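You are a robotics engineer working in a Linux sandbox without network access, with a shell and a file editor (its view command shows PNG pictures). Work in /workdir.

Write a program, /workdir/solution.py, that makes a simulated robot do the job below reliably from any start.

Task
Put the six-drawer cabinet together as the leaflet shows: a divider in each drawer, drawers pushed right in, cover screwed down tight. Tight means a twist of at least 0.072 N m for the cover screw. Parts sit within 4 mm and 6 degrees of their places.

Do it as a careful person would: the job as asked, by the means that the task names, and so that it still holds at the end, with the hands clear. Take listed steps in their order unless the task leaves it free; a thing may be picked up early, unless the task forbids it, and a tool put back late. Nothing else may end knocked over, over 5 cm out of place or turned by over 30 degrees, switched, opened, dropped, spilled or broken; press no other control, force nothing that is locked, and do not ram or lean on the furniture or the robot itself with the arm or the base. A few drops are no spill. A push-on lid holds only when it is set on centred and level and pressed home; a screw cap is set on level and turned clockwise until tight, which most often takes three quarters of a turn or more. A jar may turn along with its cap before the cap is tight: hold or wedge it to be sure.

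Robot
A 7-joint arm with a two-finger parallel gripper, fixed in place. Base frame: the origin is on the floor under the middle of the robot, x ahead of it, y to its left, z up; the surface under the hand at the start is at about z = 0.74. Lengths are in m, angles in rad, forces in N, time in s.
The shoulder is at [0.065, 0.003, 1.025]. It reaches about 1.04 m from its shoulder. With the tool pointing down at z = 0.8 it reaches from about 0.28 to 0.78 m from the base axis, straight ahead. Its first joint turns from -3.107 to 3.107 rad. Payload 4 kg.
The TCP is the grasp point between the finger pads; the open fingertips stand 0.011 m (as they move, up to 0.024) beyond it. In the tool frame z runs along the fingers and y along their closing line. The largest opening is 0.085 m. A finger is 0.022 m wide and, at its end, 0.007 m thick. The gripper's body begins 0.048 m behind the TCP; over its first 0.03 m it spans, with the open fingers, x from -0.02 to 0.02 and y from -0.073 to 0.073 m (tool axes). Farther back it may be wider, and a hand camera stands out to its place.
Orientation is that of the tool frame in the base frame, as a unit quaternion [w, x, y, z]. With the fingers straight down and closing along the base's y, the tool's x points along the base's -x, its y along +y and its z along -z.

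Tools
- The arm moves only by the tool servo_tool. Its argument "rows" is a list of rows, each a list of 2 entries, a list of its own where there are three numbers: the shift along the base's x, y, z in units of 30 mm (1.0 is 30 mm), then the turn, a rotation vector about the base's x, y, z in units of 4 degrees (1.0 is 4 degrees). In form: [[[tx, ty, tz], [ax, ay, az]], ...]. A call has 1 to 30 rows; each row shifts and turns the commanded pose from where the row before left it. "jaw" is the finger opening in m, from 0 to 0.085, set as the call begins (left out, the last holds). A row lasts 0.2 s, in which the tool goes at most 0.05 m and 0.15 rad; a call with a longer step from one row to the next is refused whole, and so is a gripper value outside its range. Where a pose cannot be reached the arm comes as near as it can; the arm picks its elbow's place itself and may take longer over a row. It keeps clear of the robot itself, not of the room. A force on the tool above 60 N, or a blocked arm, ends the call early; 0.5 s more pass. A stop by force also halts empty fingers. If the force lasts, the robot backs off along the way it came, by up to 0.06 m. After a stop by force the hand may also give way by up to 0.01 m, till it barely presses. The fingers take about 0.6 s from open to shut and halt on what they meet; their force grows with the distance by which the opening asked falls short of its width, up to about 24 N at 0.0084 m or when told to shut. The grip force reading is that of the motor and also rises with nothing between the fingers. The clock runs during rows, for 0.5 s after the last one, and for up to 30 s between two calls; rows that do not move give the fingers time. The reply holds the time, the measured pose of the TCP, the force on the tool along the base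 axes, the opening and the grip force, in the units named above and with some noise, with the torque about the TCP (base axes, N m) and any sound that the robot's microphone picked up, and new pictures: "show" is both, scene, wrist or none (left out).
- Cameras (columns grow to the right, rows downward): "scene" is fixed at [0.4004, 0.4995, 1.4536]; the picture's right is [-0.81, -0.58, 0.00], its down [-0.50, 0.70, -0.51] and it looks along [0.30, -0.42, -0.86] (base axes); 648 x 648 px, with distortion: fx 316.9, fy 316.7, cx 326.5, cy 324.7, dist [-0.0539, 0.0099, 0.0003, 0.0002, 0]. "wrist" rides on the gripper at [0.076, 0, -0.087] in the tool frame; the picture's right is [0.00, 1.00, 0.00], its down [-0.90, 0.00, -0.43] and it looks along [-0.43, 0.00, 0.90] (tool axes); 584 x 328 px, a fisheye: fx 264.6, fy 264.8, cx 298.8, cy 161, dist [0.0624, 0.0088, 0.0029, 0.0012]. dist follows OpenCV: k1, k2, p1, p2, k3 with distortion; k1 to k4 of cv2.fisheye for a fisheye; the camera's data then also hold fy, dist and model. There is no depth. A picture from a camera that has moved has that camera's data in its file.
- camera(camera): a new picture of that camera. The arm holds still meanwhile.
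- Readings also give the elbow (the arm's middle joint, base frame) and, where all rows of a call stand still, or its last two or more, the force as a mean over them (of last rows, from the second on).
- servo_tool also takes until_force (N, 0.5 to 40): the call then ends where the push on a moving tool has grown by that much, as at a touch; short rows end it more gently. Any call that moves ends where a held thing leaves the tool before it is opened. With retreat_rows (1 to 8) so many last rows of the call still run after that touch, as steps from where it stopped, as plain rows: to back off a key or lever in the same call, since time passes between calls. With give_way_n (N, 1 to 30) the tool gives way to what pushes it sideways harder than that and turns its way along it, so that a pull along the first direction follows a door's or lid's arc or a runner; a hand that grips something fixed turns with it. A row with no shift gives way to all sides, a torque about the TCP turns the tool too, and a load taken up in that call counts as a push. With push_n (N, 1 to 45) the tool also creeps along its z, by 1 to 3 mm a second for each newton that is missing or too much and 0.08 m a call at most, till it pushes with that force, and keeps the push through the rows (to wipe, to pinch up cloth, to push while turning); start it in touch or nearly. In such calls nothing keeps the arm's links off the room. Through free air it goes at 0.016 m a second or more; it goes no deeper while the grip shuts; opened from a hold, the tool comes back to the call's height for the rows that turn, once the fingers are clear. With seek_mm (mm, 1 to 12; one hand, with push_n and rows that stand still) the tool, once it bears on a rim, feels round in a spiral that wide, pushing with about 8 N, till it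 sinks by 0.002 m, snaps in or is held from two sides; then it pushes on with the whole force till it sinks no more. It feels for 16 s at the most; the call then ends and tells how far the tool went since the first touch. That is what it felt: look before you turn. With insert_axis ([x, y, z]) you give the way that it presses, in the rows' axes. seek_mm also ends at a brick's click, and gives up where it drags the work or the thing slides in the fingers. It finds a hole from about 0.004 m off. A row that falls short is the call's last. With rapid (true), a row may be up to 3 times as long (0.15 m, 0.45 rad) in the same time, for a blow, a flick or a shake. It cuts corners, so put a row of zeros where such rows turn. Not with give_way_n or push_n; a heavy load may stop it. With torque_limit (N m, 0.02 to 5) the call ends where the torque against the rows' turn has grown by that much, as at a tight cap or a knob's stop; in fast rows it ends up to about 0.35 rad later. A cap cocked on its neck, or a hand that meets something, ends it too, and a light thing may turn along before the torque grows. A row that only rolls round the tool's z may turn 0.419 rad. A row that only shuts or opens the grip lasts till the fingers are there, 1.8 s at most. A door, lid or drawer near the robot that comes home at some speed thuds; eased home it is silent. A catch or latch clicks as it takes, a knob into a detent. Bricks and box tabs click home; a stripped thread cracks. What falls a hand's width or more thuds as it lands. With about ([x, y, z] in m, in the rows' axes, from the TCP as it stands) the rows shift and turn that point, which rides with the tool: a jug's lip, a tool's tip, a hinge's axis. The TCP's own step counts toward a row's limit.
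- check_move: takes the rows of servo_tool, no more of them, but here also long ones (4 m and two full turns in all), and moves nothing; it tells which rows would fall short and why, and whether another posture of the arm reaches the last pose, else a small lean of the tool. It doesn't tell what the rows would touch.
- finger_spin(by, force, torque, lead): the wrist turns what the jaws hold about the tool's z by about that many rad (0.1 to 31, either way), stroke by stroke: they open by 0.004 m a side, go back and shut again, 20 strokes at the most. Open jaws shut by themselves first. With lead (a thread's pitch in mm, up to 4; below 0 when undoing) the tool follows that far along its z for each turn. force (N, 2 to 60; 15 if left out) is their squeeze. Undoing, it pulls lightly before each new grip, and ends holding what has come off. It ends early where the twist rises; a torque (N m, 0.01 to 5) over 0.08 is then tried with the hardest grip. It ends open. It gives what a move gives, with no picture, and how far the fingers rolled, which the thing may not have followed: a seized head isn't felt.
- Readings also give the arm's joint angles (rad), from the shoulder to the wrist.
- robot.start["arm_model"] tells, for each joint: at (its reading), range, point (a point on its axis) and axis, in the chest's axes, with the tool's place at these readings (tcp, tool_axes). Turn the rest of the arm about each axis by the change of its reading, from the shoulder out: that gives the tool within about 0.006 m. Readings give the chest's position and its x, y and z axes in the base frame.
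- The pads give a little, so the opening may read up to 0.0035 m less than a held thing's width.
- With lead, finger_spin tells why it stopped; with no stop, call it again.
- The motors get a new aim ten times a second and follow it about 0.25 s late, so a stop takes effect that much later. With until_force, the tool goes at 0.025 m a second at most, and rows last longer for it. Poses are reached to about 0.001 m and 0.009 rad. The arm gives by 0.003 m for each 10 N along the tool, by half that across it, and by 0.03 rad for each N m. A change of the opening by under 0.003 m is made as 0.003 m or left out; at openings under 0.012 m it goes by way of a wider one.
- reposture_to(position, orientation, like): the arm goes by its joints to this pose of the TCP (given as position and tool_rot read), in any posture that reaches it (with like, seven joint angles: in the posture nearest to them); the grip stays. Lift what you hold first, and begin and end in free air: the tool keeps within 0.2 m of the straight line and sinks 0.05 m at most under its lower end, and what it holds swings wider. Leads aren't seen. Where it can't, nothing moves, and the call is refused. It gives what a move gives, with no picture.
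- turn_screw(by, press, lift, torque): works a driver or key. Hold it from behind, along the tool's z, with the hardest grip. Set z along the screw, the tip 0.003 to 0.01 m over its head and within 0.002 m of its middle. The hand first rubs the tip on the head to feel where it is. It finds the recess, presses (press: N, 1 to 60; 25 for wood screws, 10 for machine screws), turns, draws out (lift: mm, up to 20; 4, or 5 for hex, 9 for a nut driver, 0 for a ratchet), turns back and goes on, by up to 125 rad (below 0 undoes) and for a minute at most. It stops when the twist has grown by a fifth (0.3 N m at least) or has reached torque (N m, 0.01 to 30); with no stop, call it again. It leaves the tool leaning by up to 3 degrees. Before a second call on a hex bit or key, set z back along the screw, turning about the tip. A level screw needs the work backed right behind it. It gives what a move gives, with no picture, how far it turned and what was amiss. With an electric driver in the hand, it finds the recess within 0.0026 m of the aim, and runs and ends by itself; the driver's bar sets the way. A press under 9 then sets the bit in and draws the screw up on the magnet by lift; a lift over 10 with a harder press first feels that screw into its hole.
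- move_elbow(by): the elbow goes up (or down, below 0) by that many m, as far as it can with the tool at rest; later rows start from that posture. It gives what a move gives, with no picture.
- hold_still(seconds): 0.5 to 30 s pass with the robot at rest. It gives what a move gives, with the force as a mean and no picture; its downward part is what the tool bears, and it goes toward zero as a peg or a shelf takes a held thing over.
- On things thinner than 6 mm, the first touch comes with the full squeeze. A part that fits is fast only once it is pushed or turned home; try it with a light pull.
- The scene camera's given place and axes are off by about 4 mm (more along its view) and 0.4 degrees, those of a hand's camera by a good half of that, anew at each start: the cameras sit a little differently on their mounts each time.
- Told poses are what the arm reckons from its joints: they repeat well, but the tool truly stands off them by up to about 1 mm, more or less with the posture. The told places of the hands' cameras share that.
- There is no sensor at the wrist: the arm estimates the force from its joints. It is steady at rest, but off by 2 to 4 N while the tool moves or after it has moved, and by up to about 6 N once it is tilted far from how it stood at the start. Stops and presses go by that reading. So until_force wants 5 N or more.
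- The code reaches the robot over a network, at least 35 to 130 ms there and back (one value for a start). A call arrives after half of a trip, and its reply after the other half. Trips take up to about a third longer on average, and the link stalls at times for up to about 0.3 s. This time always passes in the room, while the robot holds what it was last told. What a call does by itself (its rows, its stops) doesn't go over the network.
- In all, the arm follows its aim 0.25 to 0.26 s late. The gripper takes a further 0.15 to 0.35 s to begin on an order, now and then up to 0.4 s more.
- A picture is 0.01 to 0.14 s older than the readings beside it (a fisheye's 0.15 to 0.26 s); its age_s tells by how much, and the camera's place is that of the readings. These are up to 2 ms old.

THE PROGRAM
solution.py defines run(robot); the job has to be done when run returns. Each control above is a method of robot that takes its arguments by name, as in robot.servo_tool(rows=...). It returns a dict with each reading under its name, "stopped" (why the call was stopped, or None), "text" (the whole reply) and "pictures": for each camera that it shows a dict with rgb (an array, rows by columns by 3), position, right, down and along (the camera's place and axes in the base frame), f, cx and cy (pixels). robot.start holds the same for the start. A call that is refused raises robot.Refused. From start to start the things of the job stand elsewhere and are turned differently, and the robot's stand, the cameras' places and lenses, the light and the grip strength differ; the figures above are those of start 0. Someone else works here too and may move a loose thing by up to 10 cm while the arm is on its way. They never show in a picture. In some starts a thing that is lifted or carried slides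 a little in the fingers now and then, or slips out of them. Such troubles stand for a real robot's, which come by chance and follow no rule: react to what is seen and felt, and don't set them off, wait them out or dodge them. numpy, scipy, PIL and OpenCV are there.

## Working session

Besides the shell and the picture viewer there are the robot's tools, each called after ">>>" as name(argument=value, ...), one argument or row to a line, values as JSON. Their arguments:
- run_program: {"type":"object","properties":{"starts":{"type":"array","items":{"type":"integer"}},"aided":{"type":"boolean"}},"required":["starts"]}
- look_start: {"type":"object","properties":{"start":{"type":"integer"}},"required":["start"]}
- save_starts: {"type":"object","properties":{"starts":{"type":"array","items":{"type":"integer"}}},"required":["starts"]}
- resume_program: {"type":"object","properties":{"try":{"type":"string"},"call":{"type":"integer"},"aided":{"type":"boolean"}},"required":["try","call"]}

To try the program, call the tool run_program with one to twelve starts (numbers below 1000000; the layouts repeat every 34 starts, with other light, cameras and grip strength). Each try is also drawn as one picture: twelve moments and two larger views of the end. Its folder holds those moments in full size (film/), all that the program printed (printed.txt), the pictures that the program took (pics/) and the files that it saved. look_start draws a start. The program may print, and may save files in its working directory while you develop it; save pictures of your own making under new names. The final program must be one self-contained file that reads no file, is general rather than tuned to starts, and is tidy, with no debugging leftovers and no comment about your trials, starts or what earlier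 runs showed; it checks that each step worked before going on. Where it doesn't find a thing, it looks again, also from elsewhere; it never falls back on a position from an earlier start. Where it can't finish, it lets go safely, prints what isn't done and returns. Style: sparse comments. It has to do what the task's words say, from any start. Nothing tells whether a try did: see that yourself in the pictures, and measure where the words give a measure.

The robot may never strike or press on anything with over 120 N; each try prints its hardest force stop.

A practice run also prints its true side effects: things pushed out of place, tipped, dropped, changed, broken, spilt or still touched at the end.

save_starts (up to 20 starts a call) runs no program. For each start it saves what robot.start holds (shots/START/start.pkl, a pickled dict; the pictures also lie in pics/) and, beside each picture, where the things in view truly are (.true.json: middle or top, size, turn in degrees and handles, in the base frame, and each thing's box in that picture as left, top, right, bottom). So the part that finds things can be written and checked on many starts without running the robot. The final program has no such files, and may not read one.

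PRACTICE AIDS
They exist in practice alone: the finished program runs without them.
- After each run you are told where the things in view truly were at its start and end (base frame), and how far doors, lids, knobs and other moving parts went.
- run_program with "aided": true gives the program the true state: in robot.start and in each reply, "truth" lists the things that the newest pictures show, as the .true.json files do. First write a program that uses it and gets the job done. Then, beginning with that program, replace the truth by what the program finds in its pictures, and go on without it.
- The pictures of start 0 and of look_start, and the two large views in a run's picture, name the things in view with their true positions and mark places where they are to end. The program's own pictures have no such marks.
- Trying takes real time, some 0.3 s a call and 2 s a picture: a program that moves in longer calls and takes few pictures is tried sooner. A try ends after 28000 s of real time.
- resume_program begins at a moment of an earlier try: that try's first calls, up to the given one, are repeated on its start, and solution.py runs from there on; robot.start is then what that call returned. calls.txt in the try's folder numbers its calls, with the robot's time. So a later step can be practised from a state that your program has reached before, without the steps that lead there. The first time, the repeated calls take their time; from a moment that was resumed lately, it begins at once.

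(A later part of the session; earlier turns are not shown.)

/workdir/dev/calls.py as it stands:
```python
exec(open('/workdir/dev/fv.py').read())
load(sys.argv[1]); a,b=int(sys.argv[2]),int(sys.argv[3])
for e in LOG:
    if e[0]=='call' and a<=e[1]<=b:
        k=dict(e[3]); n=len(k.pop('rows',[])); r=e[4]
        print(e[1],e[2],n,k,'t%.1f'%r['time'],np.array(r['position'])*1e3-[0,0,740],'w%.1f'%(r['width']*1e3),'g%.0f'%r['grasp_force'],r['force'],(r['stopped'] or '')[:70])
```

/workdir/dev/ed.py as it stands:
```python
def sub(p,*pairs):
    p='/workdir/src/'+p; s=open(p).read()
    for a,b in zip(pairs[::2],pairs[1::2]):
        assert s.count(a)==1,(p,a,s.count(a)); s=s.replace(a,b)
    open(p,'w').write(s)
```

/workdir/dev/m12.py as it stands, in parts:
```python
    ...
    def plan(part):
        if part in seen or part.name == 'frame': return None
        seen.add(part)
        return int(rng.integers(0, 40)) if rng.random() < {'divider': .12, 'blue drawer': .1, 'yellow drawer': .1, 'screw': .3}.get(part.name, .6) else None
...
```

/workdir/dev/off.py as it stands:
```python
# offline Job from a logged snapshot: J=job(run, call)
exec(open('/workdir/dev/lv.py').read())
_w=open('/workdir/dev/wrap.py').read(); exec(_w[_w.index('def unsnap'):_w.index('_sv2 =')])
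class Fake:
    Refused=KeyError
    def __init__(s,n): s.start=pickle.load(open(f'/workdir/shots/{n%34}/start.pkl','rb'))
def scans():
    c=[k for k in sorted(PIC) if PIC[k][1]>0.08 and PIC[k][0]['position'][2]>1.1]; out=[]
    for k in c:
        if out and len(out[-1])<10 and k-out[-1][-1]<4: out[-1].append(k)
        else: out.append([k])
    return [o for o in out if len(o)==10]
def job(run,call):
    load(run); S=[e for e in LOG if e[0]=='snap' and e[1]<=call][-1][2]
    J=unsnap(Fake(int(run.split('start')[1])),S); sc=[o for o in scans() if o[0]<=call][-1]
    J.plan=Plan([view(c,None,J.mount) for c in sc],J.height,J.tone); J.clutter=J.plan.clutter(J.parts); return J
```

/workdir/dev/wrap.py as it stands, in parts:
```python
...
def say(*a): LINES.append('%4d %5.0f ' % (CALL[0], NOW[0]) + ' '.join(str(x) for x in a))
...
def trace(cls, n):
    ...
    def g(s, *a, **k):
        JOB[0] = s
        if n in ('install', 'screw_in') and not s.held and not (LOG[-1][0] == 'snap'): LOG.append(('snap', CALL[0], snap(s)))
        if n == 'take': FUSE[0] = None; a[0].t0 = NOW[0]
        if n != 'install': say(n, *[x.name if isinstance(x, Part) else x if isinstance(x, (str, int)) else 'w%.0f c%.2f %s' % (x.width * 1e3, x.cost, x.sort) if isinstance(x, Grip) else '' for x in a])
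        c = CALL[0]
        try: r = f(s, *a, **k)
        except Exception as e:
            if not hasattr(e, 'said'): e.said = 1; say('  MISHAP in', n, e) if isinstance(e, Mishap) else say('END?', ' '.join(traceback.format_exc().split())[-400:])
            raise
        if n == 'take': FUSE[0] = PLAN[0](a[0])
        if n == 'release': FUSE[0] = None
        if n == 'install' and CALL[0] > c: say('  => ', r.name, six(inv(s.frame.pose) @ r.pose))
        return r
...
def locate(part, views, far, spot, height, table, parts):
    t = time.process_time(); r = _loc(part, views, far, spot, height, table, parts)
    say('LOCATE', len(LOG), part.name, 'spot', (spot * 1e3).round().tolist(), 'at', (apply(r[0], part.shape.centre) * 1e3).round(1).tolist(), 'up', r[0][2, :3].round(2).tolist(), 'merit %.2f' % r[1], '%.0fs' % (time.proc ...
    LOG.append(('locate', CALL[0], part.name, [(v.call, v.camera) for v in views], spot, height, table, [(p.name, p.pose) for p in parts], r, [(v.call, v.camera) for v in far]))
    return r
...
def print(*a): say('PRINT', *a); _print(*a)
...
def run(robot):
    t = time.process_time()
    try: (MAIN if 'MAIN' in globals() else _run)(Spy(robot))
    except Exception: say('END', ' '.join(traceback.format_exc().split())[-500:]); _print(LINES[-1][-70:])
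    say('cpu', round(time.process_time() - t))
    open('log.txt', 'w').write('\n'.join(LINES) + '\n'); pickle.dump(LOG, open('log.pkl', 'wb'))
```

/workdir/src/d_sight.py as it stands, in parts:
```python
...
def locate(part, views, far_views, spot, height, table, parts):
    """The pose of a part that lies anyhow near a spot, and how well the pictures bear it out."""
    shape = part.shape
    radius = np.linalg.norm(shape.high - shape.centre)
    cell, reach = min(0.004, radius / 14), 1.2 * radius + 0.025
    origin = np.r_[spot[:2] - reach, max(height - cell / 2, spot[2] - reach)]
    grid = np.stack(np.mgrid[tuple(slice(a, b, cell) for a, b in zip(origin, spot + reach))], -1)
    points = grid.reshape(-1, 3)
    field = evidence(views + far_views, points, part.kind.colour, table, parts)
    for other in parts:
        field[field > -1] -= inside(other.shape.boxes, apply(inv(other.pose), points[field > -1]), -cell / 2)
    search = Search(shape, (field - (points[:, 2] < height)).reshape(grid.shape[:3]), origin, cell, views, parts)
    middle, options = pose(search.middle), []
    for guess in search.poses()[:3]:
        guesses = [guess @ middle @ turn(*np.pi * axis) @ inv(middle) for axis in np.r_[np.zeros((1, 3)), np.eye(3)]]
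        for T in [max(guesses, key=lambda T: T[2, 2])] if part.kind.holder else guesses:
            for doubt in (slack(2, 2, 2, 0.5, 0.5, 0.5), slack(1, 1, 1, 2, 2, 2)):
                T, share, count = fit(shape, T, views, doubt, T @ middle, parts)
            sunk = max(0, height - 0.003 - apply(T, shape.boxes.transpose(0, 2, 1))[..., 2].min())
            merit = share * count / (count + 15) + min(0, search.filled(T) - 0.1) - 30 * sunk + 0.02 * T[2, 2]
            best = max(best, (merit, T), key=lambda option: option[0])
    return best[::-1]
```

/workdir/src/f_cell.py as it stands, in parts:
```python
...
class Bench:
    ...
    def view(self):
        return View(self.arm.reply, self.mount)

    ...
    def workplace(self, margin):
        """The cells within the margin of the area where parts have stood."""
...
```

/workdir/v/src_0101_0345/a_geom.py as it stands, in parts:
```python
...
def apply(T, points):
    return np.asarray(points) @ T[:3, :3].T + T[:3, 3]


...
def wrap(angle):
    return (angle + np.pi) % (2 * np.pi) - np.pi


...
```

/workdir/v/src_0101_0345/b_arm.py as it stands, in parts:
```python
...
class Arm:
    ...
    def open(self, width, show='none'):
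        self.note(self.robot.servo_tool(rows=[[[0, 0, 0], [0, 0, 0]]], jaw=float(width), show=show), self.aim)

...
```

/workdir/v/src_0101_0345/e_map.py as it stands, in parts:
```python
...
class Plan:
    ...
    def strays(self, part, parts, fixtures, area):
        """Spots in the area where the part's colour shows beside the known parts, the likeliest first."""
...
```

```bash
cd /workdir && python - <<'E'
exec(open('/workdir/dev/ed.py').read())
sub('d_sight.py',"""            best = max(best, (merit, T), key=lambda option: option[0])
    return best[::-1]
""","""            options.append((merit, (merit - 0.33) * count, T))
    # A pose with few edges in sight suits a bare outline well; the one that accounts for more edges is the true one.
    return max(options, key=lambda option: option[1])[2], max(option[0] for option in options)
""")
s=open('/workdir/dev/wrap.py').read()
s=s.replace("""            if not hasattr(e, 'said'): e.said = 1; say('  MISHAP in', n, e) if isinstance(e, Mishap) else say('END?', ' '.join(traceback.format_exc().split())[-400:])
""","""            if not isinstance(e, (Mishap, s.robot.Refused)): raise KeyboardInterrupt(' '.join(traceback.format_exc().split())[-400:])
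            if not hasattr(e, 'said'): e.said = 1; say('  MISHAP in', n, e)
""")
s=s.replace("except Exception: say('END'","except (Exception, KeyboardInterrupt): say('END'").replace("say('cpu', round(time.process_time() - t))","import resource; say('cpu', round(time.process_time() - t), 'MB', resource.getrusage(resource.RUSAGE_SELF).ru_maxrss // 1024)")
open('/workdir/dev/wrap.py','w').write(s)
E
cat > dev/q21.py <<'E'
exec(open('/workdir/dev/off.py').read())
import resource
def mem(t): print(t,resource.getrusage(resource.RUSAGE_SELF).ru_maxrss//1024)
mem('start'); J=job('034_start13',46); mem('job')
p=[q for q in J.kit if q.fallen][0]; J.parts=[q for q in J.parts if q is not p]
spots=J.plan.strays(p,J.parts,J.fixtures,J.workplace(0.14)); mem('strays'); print(spots[:3])
V=[view(c,None,J.mount) for c in sorted(PIC) if c<=46][-4:]
t=time.time(); T,m=locate(p,V,J.plan.views,spots[0],J.height,J.tone,J.parts); mem('locate'); print(m,apply(T,p.shape.centre),T[2],time.time()-t)
E
python dev/q21.py; python dev/calls.py 034_start11 28 36 | cut -c1-170
```

```text
start 88
job 226
strays 226
[[ 0.496  0.05   0.813]
 [ 0.64   0.314  0.759]
 [ 0.8   -0.27   0.849]]
locate 397
0.5625408591964012 [0.468 0.032 0.803] [0.304 0.947 0.103 0.8  ] 4.4222283363342285
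31 servo_tool 7 {'show': 'wrist', 'until_force': 8} t105.5 [651.7  16.  164.5] w3.9 g24 [-0.3, -1.6, 2.0] INJECTED at z 164
32 servo_tool 4 {'show': 'none'} t106.9 [651.3  16.8 194.6] w3.9 g23 [-1.5, 0.3, -2.0] 
33 servo_tool 20 {'show': 'wrist'} t111.5 [ 547.9 -235.1  136.5] w3.9 g23 [-0.8, 1.2, 2.0] 
34 servo_tool 5 {'show': 'wrist'} t113.1 [ 548.9 -234.7  111.8] w3.9 g23 [-1.4, -0.7, 6.2] 
35 servo_tool 3 {'show': 'none', 'until_force': 8} t114.4 [ 549.4 -234.   111.6] w3.9 g24 [-0.4, -0.6, 0.8] stopped in row 3: the force on the tool changed by as much as 
36 servo_tool 1 {'show': 'none'} t115.2 [ 548.3 -234.5  111.7] w3.9 g24 [-0.4, 0.7, 7.3] 
```

```bash
cd /workdir && ls && wc -l src/*.py && cat build.sh && cat dev/m12.py && cat dev/wrap.py
```

```text
build.sh
dev
pics
runs
shots
solution.py
src
start0
v
   193 src/a_geom.py
   155 src/b_arm.py
   207 src/c_parts.py
   399 src/d_sight.py
   125 src/e_map.py
   593 src/f_cell.py
   280 src/g_job.py
  1952 total
#!/bin/bash
# build.sh final | dev [extra.py]
cd /workdir
if [ "$1" = final ]; then cat src/*.py > solution.py; else (cat src/*.py; echo "VERBOSE = ${V:-0}"; cat dev/wrap.py $2) > solution.py; fi
python -c "import ast;ast.parse(open('solution.py').read())" && wc -l solution.py
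def MAIN(robot):
    rng = np.random.default_rng(int(abs(robot.start['pictures']['wrist']['f'] * 1000)))
    seen = set()
    def plan(part):
        if part in seen or part.name == 'frame': return None
        seen.add(part)
        return int(rng.integers(0, 40)) if rng.random() < {'divider': .12, 'blue drawer': .1, 'yellow drawer': .1, 'screw': .3}.get(part.name, .6) else None
    PLAN[0] = plan
    J = Job(robot); tidy = J.tidy; dragged = []
    def t(part):
        if part.fallen and part.kind.holder and not dragged and part.pose[2, 3] < J.height + 0.01:
            dragged.append(1); c = part.centre; J.drag(part); say('RESULT drag', c.round(3), part.centre.round(3)); J.lose(part, 'test')
        return tidy(part)
    J.tidy = t
    say('RESULT', J.work(), J.step); J.withdraw()


# ---- dev logging
import pickle, traceback, time
FUSE = [None]; JOB = [None]; PLAN = [lambda part: None]; LOG = []; LINES = []; CALL = [0]; TRUTH = [None]; NOW = [0]
def say(*a): LINES.append('%4d %5.0f ' % (CALL[0], NOW[0]) + ' '.join(str(x) for x in a))
def six(D): return '(%.1f %.1f %.1f | %.1f %.1f %.1f)' % (*(D[:3, 3] * 1e3), *(rotvec(D) / DEG))
SHN = {id(v): k for k, v in list(globals().items()) if isinstance(v, Shape)}
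class Spy:
    def __init__(s, r): s.r = r; s.start = r.start; s.Refused = r.Refused
    def drop(s, k):
        rows = k['rows']
        if FUSE[0] >= len(rows): FUSE[0] -= len(rows); return s.r.servo_tool(**k)
        n, FUSE[0] = FUSE[0], None; Z = [[[0, 0, 0], [0, 0, 0]]]
        if n: s.r.servo_tool(**dict(k, rows=rows[:n], show='none')); CALL[0] += 1
        s.r.servo_tool(rows=(rows[n:n + 3] + Z * 3)[:3], jaw=min(0.085, JOB[0].grip.width + 0.012), until_force=10) if 'until_force' in k else s.r.servo_tool(rows=(rows[n:n + 3] + Z * 3)[:3], jaw=min(0.085, JOB[0].grip.width + 0.012))
        s.r.servo_tool(rows=Z * 3); CALL[0] += 2
        rep = s.r.servo_tool(rows=Z, jaw=0, show=k.get('show', 'none')); rep['stopped'] = 'INJECTED at z %.0f' % (rep['position'][2] * 1e3 - 740); return rep
    def __getattr__(s, n):
        f = getattr(s.r, n)
        def g(**k):
            try: rep = s.drop(k) if n == 'servo_tool' and FUSE[0] is not None and JOB[0].held and 'jaw' not in k else f(**k)
            except s.Refused as e: say('REFUSED', n, str(e)[:200]); raise
            CALL[0] += 1; NOW[0] = rep.get('time', NOW[0])
            if rep.get('truth'): TRUTH[0] = rep['truth']; LOG.append(('truth', CALL[0], rep['truth']))
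            for p in (rep.get('pictures') or {}).values(): p['call'] = CALL[0]
            extra = [l for l in rep.get('text', '').split('\n') if not l.startswith(('time', 'position', 'tool_rot', 'force:', 'torque:', 'width', 'grasp_force', 'joint angles', 'elbow', 'chest', 'truth', 'pictures', 'picture', 'mean force', 'joints allow')) and l.strip()]
            if 'as much as was asked' in (rep.get('stopped') or ''): say('  touch', rep['stopped'][11:17], 'z%.1f' % (rep['position'][2] * 1e3 - 740))
            elif rep.get('stopped') or extra: say('  !', n, 'z%.0f' % (rep.get('position', [0, 0, 0])[2] * 1e3 - 740), (rep.get('stopped') or '')[:60], '|'.join(e for e in extra if not e.startswith('stopped'))[:130])
            LOG.append(('call', CALL[0], n, k, {a: b for a, b in rep.items() if a not in ('pictures', 'truth', 'text')}))
            return rep
        return g
_View = View.__init__
def _vi(s, reply, *a, **k):
    _View(s, reply, *a, **k); picture = s.lens; s.call = picture.get('call', 0)
    LOG.append(('view', s.call, dict({a: b for a, b in picture.items() if a != 'rgb'}, tcp=reply['position']), s.width))
View.__init__ = _vi
_fit = fit; QUIET = [0]
def nm(sh): return SHN.get(id(sh)) or (sh.boxes, sh.points, sh.tangents)
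def lab(sh): return SHN.get(id(sh), 'whole%d' % len(sh.boxes))
def fit(shape, T, views, doubt, pivot=None, others=(), **k):
    r = _fit(shape, T, views, doubt, pivot, others, **k); P = T if pivot is None else pivot
    if not QUIET[0]:
        say('   fit', len(LOG), lab(shape), six(inv(P) @ r[0] @ inv(T) @ P), '%.2f/%d' % r[1:3])
        LOG.append(('fit', CALL[0], nm(shape), T, [(v.call, v.camera) for v in views], doubt, pivot, [(SHN.get(id(o.shape)), o.pose) for o in others], r))
    return r
def quiet(f):
    def g(*a, **k):
        QUIET[0] += 1
        try: return f(*a, **k)
        finally: QUIET[0] -= 1
    return g
_fh = quiet(fit_held)
def fit_held(shape, T, view, pivot, others):
    r = _fh(shape, T, view, pivot, others); P = pivot
    say('   HELD', len(LOG), SHN.get(id(shape)), six(inv(P) @ r[0] @ inv(T) @ P), '%.2f/%d' % r[1:3])
    LOG.append(('fit', CALL[0], SHN.get(id(shape)), T, [(view.call, view.camera)], None, pivot, [(SHN.get(id(o.shape)), o.pose) for o in others], r))
    return r
_pe = plate_end
def plate_end(*a):
    r = _pe(*a); say('   end %.1f' % (r * 1e3)); return r
_cal = quiet(calibrate)
def calibrate(*a):
    r = _cal(*a); say('calibrate', six(inv(MOUNT) @ r[0]), round(r[1], 4)); return r
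_facing = facing
def facing(shape, *a):
    r = _facing(shape, *a)
    if not QUIET[0]: say('   facing', SHN.get(id(shape)), round(r, 2))
    return r
_find = quiet(Bench.find)
def _c(s, part, *a):
    r = _find(s, part, *a); T = part.pose; FOUND.append('%s %.2f(%.0f,%.0f,%.0f)' % (part.name[:5], r, T[0, 3] * 1e3, T[1, 3] * 1e3, yaw_of(T) / DEG)); return r
Bench.find = _c; FOUND = []
_sv = Bench.survey
def _s(s, *a):
    try: return _sv(s, *a)
    finally: say('found', ' '.join(FOUND)); FOUND.clear()
Bench.survey = _s
_move = Arm.move
def _m(s, *g, **k):
    r = _move(s, *g, **k)
    if g and VERBOSE: say('   mv', 'err', six(inv(pose(g[-1][:3, 3])) @ s.tool @ inv(pose(axes=g[-1][:3, :3]))), 'z%.1f' % (s.tool[2, 3] * 1e3 - 740), 'F', s.force.round(1).tolist(), 'w%.1f' % (s.width * 1e3), 'q%.1f %.1f' % (s.joints[2], s.joints[6]))
    return r
Arm.move = _m
_settle = Arm.settle
def _st(s, goal, points, tol):
    global VERBOSE
    c, v, VERBOSE = CALL[0], VERBOSE, 0; e = lambda: np.linalg.norm((apply(goal, points) - apply(s.tool, points))[:, :2], axis=1).max() * 1e3
    a = e(); r = _settle(s, goal, points, tol); VERBOSE = v; say('   settle %.2f -> %.2f in %d' % (a, e(), CALL[0] - c)); return r
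Arm.settle = _st
def trace(cls, n):
    f = getattr(cls, n)
    def g(s, *a, **k):
        JOB[0] = s
        if n in ('install', 'screw_in') and not s.held and not (LOG[-1][0] == 'snap'): LOG.append(('snap', CALL[0], snap(s)))
        if n == 'take': FUSE[0] = None; a[0].t0 = NOW[0]
        if n != 'install': say(n, *[x.name if isinstance(x, Part) else x if isinstance(x, (str, int)) else 'w%.0f c%.2f %s' % (x.width * 1e3, x.cost, x.sort) if isinstance(x, Grip) else '' for x in a])
        c = CALL[0]
        try: r = f(s, *a, **k)
        except Exception as e:
            if not isinstance(e, (Mishap, s.robot.Refused)): raise KeyboardInterrupt(' '.join(traceback.format_exc().split())[-400:])
            if not hasattr(e, 'said'): e.said = 1; say('  MISHAP in', n, e)
            raise
        if n == 'take': FUSE[0] = PLAN[0](a[0])
        if n == 'release': FUSE[0] = None
        if n == 'install' and CALL[0] > c: say('  => ', r.name, six(inv(s.frame.pose) @ r.pose))
        return r
    setattr(cls, n, g)
for n in ('take', 'insert', 'release', 'install', 'fetch', 'put_back', 'slot_in', 'lay_down', 'recover', 'set_down', 'screw_in', 'tighten', 'find_screw', 'feel_in', 'transfer', 'inspect', 'push_in', 'hunt', 'drag'):
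    trace(Job, n)
_loc = quiet(locate)
def locate(part, views, far, spot, height, table, parts):
    t = time.process_time(); r = _loc(part, views, far, spot, height, table, parts)
    say('LOCATE', len(LOG), part.name, 'spot', (spot * 1e3).round().tolist(), 'at', (apply(r[0], part.shape.centre) * 1e3).round(1).tolist(), 'up', r[0][2, :3].round(2).tolist(), 'merit %.2f' % r[1], '%.0fs' % (time.process_time() - t))
    LOG.append(('locate', CALL[0], part.name, [(v.call, v.camera) for v in views], spot, height, table, [(p.name, p.pose) for p in parts], r, [(v.call, v.camera) for v in far]))
    return r
_hh = Job.head_height
def _h(s, *a):
    r = _hh(s, *a); say('head', r and round(r * 1e3, 1)); return r
Job.head_height = _h
_ls = lying_screw
def lying_screw(*a):
    r = _ls(*a); say('   lying', apply(r[0], SCREW.centre)[:2].round(4).tolist(), round(np.arctan2(r[0][1, 2], r[0][0, 2]) / DEG), round(float(r[1]), 2)); return r
_sp = Plan.specks
def _k(s, *a):
    r = _sp(s, *a); say('specks', a[0], [(round(float(c), 1), *p[:2].round(3).tolist()) for c, p in sorted(r, key=lambda x: -x[0])[:6]]); return r
Plan.specks = _k
def snap(J):
    al = list(dict.fromkeys(J.kit + J.parts))
    return dict(mount=J.mount, height=J.height, tone=J.tone, worked=J.worked, room=J.room, clutter=np.float16(J.fixtures.data), tight=[al.index(p) for p in J.tight],
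                parts=[(p.name, p.pose, al.index(p.base) if p.base else -1, p.fallen, p in J.parts) for p in al])
def unsnap(robot, S):
    J = Job(robot); J.mount, J.height, J.tone, J.worked, J.clutter = S['mount'], S['height'], S['tone'], S['worked'], cKDTree(np.float64(S['clutter']))
    al = J.kit + [Part(p[0]) for p in S['parts'][len(J.kit):]]; J.fixtures = J.clutter; J.room = S['room']; J.tight = [al[i] for i in S['tight']]
    for p, (n, T, b, f, k) in zip(al, S['parts']): p.pose, p.fallen = T, f; p.rest_on(al[b] if b >= 0 else None)
    J.parts = [p for p, r in zip(al, S['parts']) if r[4]]; return J
_sv2 = Bench.survey
def _s2(s):
    if s.fixtures is not None: LOG.append(('snap', CALL[0], snap(s)))
    return _sv2(s)
Bench.survey = _s2
_print = print
def print(*a): say('PRINT', *a); _print(*a)
_run = run
def run(robot):
    t = time.process_time()
    try: (MAIN if 'MAIN' in globals() else _run)(Spy(robot))
    except (Exception, KeyboardInterrupt): say('END', ' '.join(traceback.format_exc().split())[-500:]); _print(LINES[-1][-70:])
    import resource; say('cpu', round(time.process_time() - t), 'MB', resource.getrusage(resource.RUSAGE_SELF).ru_maxrss // 1024)
    open('log.txt', 'w').write('\n'.join(LINES) + '\n'); pickle.dump(LOG, open('log.pkl', 'wb'))
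```

```bash
cd /workdir && cat src/g_job.py
```

```text
# ---------------------------------------------------------------- the job

class Job(Bench):
    def __init__(self, robot):
        super().__init__(robot)
        self.step, self.tight, self.blanks, self.screw = 'finding the parts', [], [], Part('screw')

    def recover(self, trouble):
        """Frees the hand, finds out how things stand, and sets fallen parts right."""
        if self.held and self.held.kind.holder and self.origin:
            self.put_back()
        elif self.held:
            self.lay_down()
        elif self.arm.tool[2, 3] < self.height + 0.15:
            self.move(self.arm.within_reach(self.arm.aim @ shift(z=-0.04)), pace=0.01)
        for screw in self.named('screw'):
            if not screw.fitted:
                screw.rest_on(None)
                self.parts.remove(screw)
        if not isinstance(trouble, Slid):
            self.survey()
        for part in sorted(self.parts, key=lambda part: -part.centre[2]):
            self.tidy(part)

    def roomy(self, place, spare):
        """Whether the arm reaches all over the frame at this place."""
        points = apply(place, np.array([(-94, 0, 160), (94, 0, 160), (-57, -54, 145), (57, -54, 145), (-22, 52, 175), (22, 52, 175)]) * MM)
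        return all(self.arm.kin.spare(tool_pose(p, 0)) > spare and self.arm.kin.polar(p)[0] > 0.24 + spare for p in points)

    def pick(self, loose, base, seats):
        """Takes the handiest of the loose parts so that it can go to one of the seats on the base; gives that seat."""
        ways = self.ways_to(loose[0], [base.pose @ seat for seat in seats])
        ways = [(cost, grip, inv(base.pose) @ end) for cost, grip, end in ways]
        for _ in range(3 * bool(ways)):
            cost, grip, seat, part = min(((*self.choose(part, part.pose, ways), part) for part in loose),
                                         key=lambda option: (option[0], self.arm.kin.polar(option[3].centre)[0]))
            if cost < 3:
                self.take(part, grip)
                return seat
            if part.shape is not SCREW:
                self.survey()
            least = min([way[0] for way in ways if way[1].suits(part.kind.stances[0][0], 0)], default=0)
            self.fetch(part, lambda place: 3 * (self.choose(part, place, ways)[0] - least))
        raise Mishap('the %s cannot be taken' % loose[0].name)

    def install(self, name, base, meant, depth, push=0):
        for part in base.load:
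            if part.name == name and gap(base.pose @ meant, part.pose)[0] < 0.025:
                return part
        self.step = 'fitting a %s into the %s' % (name, base.name)
        loose = [part for part in self.named(name) if not part.fitted]
        if not loose or base not in self.parts:
            raise Mishap('no %s is to be seen' % (base.name if loose else name))
        if not self.frame.load and not self.roomy(self.frame.pose, 0.012):
            self.fetch(self.frame, lambda place: 0 if self.roomy(place, 0.025) else np.inf)
        seat = self.pick(loose, base, [meant] + [meant @ ABOUT] * KINDS[name].even)
        part = self.held
        self.insert(base, seat, depth)
        if push:
            self.move(self.tool_for(base.pose @ shift(y=push, z=0.0005) @ seat), pace=0.002, rest=1, until_force=6)
        self.release(base)
        part.move_to(base.pose @ shift(y=push) @ meant)
        view = self.look(shift(z=0.05) @ self.arm.aim, pace=0.015)
        self.measure(base, view, slack(2, 2, 0.5, rz=1.5))
        if self.refine(part, view, slack(1.5, 3, 0, rz=1.5)) < 0.35:
            self.lose(part, 'does not sit right')
        return part

    def fill(self, name, base, floor):
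        """Fits a row of drawers, each right back to the panel, and then their dividers."""
        y = DRAWER_HOME - (inv(self.frame.pose) @ base.pose)[1, 3]
        drawers = [self.install(name, base, shift(x, y - 0.0042, floor), 0.034, 0.0042) for x in BAYS]
        for drawer in drawers:
            self.install('divider', drawer, shift(z=0.0033), 0.0287)
        return drawers

    def push_in(self, drawer):
        """Pushes a drawer in by its knob with shut fingers."""
        home = inv(self.frame.pose) @ drawer.pose
        start, home[1, 3] = home[1, 3], DRAWER_HOME + 0.001
        ways = [(abs(lean) / 50, Grip(shift(0, -0.063, 0.006) @ turn(x=lean * DEG) @ shift(y=-0.011) @ flat(0, 0, 0, yaw * DEG) @ DOWN, 0, 0), None)
                for lean in (0, 10, 20, 30) for yaw in (90, 270)]
        cost, grip, _ = self.choose(drawer, self.frame.pose @ shift(y=start - home[1, 3] - 0.008) @ home, ways)
        if cost < 3:
            before, goal = (self.frame.pose @ shift(y=y) @ home @ grip.pose for y in (start - home[1, 3] - 0.008, 0))
            self.go(*self.route(before @ shift(z=-0.055)), jaw=0)
            self.go(before, pace=0.005, until_force=8)
            self.move(goal, pace=0.002, rest=1, until_force=7)
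            self.go(before, before @ shift(z=-0.055), pace=0.01)

    def inspect(self, drawers):
        """Looks a row over before it is covered: dividers in place, drawers right in."""
        for _ in range(3):
            views = self.eyes_on(drawers[1].centre, 0.22)
            self.measure(self.frame, views[-1], slack(5, 5, 0.5, rz=3))
            for drawer in drawers:
                for part, doubt in [(drawer, slack(1.5, 12, 0, rz=2))] + [(part, slack(1, 1, 0, rz=1)) for part in drawer.load]:
                    T, share, _ = fit(part.shape, part.pose, views, doubt, others=self.near(part))
                    if share < 0.35:
                        self.lose(part, 'is out of its place')
                    part.move_to(T)
            out = [drawer for drawer in drawers if (inv(self.frame.pose) @ drawer.pose)[1, 3] < DRAWER_HOME - 0.002]
            if not out:
                return
            for drawer in out:
                self.push_in(drawer)
        raise Mishap('a drawer does not go right in')

    def find_screw(self):
        """The pose of a loose screw and its holder: one that stands in the rack, or else one that lies somewhere."""
        for rack in self.named('rack'):
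            views = self.eyes_on(apply(rack.pose, (0, 0.127, 0.02)), 0.18)
            self.measure(rack, views[-1], slack(5, 5, 0.5, rz=3))
            for x in (-0.018, 0.018):
                T, share, _ = fit(SCREW, rack.pose @ shift(x, 0.127, 0.0062), views, slack(1.5, 1.5, 0))
                top = apply(T, [(0.002 * np.cos(a), 0.002 * np.sin(a), 0.0175) for a in range(6)])
                if share > 0.35 and np.mean([view.colours(top, self.tone) != COLOURS.index('wood') for view in views]) > 0.7:
                    return T, rack
        self.survey()
        taken = np.any([footprint(part.shape, part.pose, 0.003) for part in self.parts], 0)
        specks = self.plan.specks('table', 0, taken | ~self.workplace(0.16))
        for part in self.parts:
            if part.name in TOPS:
                z = part.pose[2, 3] + TOPS[part.name] - self.height
                plain = footprint(part.shape, part.pose)
                if part.shape is COVER:
                    plain = footprint(Shape([[-86, 86, -54, 54, 0, 9]]), part.pose) & ~footprint(Shape([[-58, 58, -12, 12, 0, 9]]), part.pose)
                specks += [(0.6 * clarity, spot) for clarity, spot in self.plan.specks(part.kind.colour, z, ~plain)]
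        for _, spot in sorted(specks, key=lambda speck: -speck[0] / (1 + sum(np.linalg.norm(speck[1] - old) < 0.01 for old in self.blanks)))[:6]:
            views = self.eyes_on(spot, 0.16)
            T, match = lying_screw(views, spot)
            if match > 0.7 and steely(T, views, self.tone) and fit(SCREW, T, views, slack(1, 1, 0, rz=3), pose(spot), self.parts)[1] > 0.35:
                return T, None
            self.blanks.append(spot)
        raise Mishap('no screw is to be seen')

    def feel_in(self, cover, seat):
        """Taps the held screw on the cover till its tip sinks into the hole."""
        def over(rise, x=0.0, y=0.0):
            return self.tool_for(cover.pose @ shift(x, y, rise) @ seat)

        screw = self.held
        view = self.look(*self.route(over(0.03)))
        self.measure_held(view)
        self.measure(cover, view, slack(5, 5, 0.5, rz=3))
        # The first tap, beside the hole, tells how far the tip stands out.
        offsets = [(0, 7), (0, 0), (0, 0)] + [0.4 * np.sqrt(i) * np.array([np.cos(2.4 * i), np.sin(2.4 * i)]) for i in range(16)]
        rise = 0.006
        for tap, (x, y) in enumerate(np.array(offsets) * MM):
            aim = over(rise, x, y) if rise > 0 else over(rise, x / 2, y / 2)
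            self.go(shift(z=max(0, aim[2, 3] - self.arm.aim[2, 3])) @ self.arm.aim, aim, pace=0.005)
            if tap:
                self.arm.settle(aim, [self.hold[:3, 3]], 0.3 * MM)
            self.move(shift(z=-rise - 0.0085) @ self.arm.aim, pace=0.001, until_force=5)
            sunk = (cover.pose @ seat)[2, 3] - screw.pose[2, 3]
            if not tap and abs(sunk) > 0.005:
                raise Mishap('the screw has shifted in the fingers')
            if sunk > 0.0053:
                return
            # Part way down, the tip stands on the frame beside the thread.
            rise = -0.0025 if tap and sunk > 0.0028 else 0.0016
            if rise > 0 and (not tap or abs(sunk) > 0.001):
                view = self.look()
                self.measure(cover, view, slack(2, 2, 0.3, rz=1))
                sight = screw.pose[:3, 3] - view.camera[:3, 3]
                T = pose(sight * sunk / sight[2]) @ screw.pose
                T, share, _ = fit(SCREW, T, [view], slack(2.5, 1, 0, 1.5, 5), flat(*T[:3, 3], np.arctan2(sight[1], sight[0])))
                if share < 0.3:
                    raise Mishap('the screw has shifted in the fingers')
                self.hold = inv(view.tool) @ T
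        raise Mishap('the screw does not go in')

    def over_hole(self, cover, hole, rise, swing):
        at = apply(cover.pose, hole[:3, 3])
        return tool_pose(at + rise * UP, np.pi + self.arm.kin.polar(at)[1] + swing * DEG)

    def head_height(self, cover, hole, swings):
        """How high a screw's head tops the cover at this hole, seen from these sides; None if there is none."""
        views = []
        for swing in swings:
            goal = self.arm.within_reach(self.over_hole(cover, hole, 0.045, swing))
            view = self.look(*(self.route(goal) if gap(goal, self.arm.aim)[0] > 0.05 else [goal]), jaw=0.03)
            self.measure(cover, view, slack(3, 3, 0.3, rz=1.5))
            view.camera, view.tool = inv(cover.pose @ hole) @ view.camera, inv(cover.pose @ hole) @ view.tool
            views.append(view)
        T, share, _ = fit(HEAD, shift(z=0.007), views, slack(1.5, 1.5, 5))
        return T[2, 3] if share > 0.45 else None

    def spin(self, cover, hole, rise, **how):
        """Turns the screw with the fingertips so high over the cover; tells whether its twist stopped them."""
        goal = self.over_hole(cover, hole, rise + fingertip(0.0085), -60)
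        self.go(shift(z=0.012) @ goal, jaw=0.02)
        self.go(shift(z=0.002) @ goal, pace=0.003, until_force=8)
        self.arm.settle(shift(z=0.002) @ goal, [fingertip(0.0085) * UP], 0.35 * MM)
        self.move(shift(z=goal[2, 3] - self.arm.tool[2, 3]) @ self.arm.aim, pace=0.001, until_force=6)
        stop = self.arm.note(self.robot.finger_spin(**how))['stopped'] or ''
        self.go(shift(z=0.015) @ self.arm.aim, pace=0.008, jaw=0.02)
        if 'nothing' in stop:
            raise Mishap('the fingers have missed the screw')
        return 'twist' in stop or 'too hard' in stop

    def tighten(self, screw, cover, hole):
        """Spins the screw down till its head bears on the cover and the hardest grip has twice failed to turn it on."""
        firm = 0
        for _ in range(14):
            height = self.head_height(cover, hole, (80, -80)) or self.head_height(cover, hole, (-40, 30, 110))
            if not height:
                self.lose(screw, 'does not stand in its hole')
            if height > 0.0065:
                self.spin(cover, hole, height - 0.005, by=15, lead=0.7, torque=0.1)
            else:
                stuck = self.spin(cover, hole, 0.0005, by=15 if height > 0.0037 else 7, lead=0.05, torque=0.2, force=60)
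                firm += height < (0.005 if stuck else 0.0037)
            if firm == 2:
                return
        raise Mishap('the screw does not get tight')

    def screw_in(self, cover, hole):
        self.step = 'screwing the cover down'
        screw = next((part for part in cover.load if gap(part.pose, cover.pose @ hole)[0] < 0.025), None)
        if not screw:
            screw, (place, holder) = self.screw, self.find_screw()
            screw.pose, screw.fallen = place, False
            screw.rest_on(holder)
            self.parts.append(screw)
            self.feel_in(cover, self.pick([screw], cover, [hole @ turn(z=yaw * DEG) for yaw in range(0, 360, 20)]))
            self.release(cover)
            screw.pose, self.screw = cover.pose @ hole @ shift(z=-0.009), Part('screw')
            self.go(shift(z=0.02) @ self.arm.aim, pace=0.008)
        if screw not in self.tight:
            self.tighten(screw, cover, hole)
            self.tight.append(screw)

    def assemble(self):
        """Does the leaflet's steps in their order, passing over those that are done."""
        self.install('back panel', self.frame, shift(0, 0.0515, 0.0156), 0.0724)
        base, floor = self.frame, 0.0156
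        for drawer, lid, seat, depth in [('blue drawer', 'shelf', shift(0, -0.0025, 0.0498), 0.0382),
                                         ('yellow drawer', 'cover', shift(z=0.086), 0.004)]:
            if not any(part.fitted for part in self.named(lid)):
                self.inspect(self.fill(drawer, base, floor))
            base, floor = self.install(lid, self.frame, seat, depth), 0.0035
        holes = [shift(x, 0, 0.007) for x in (-0.094, 0.094)]
        for hole in sorted(holes, key=lambda hole: -self.arm.kin.polar((base.pose @ hole)[:3, 3])[0]):
            self.screw_in(base, hole)

    def work(self):
        """Assembles, putting things right after each mishap, for as long as it gets on; gives the mishap that ended it."""
        trouble, most, patience = None, -1, 0
        while True:
            try:
                self.recover(trouble)
                return self.assemble()
            except Exception as mishap:
                trouble = mishap
            done = sum(part.fitted for part in self.parts) + len(self.tight)
            most, patience = (done, 10) if done > most else (most, patience - 1)
            if not patience:
                return trouble

    def withdraw(self):
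        """Lets go of anything still held and takes the hand clear."""
        for step in (lambda: self.held and self.lay_down(),
                     lambda: self.go(*self.route(self.eye_on(np.r_[0.45, 0, self.height], 0.45))[:-1], jaw=0.05)):
            try:
                step()
            except (Mishap, self.robot.Refused) as mishap:
                print('Could not withdraw in good order: %s.' % mishap)


def run(robot):
    job = Job(robot)
    trouble = job.work()
    job.withdraw()
    if trouble:
        print('Not done: %s and the steps after it; %s.' % (job.step, trouble))
    else:
        print('The cabinet is assembled.')
```

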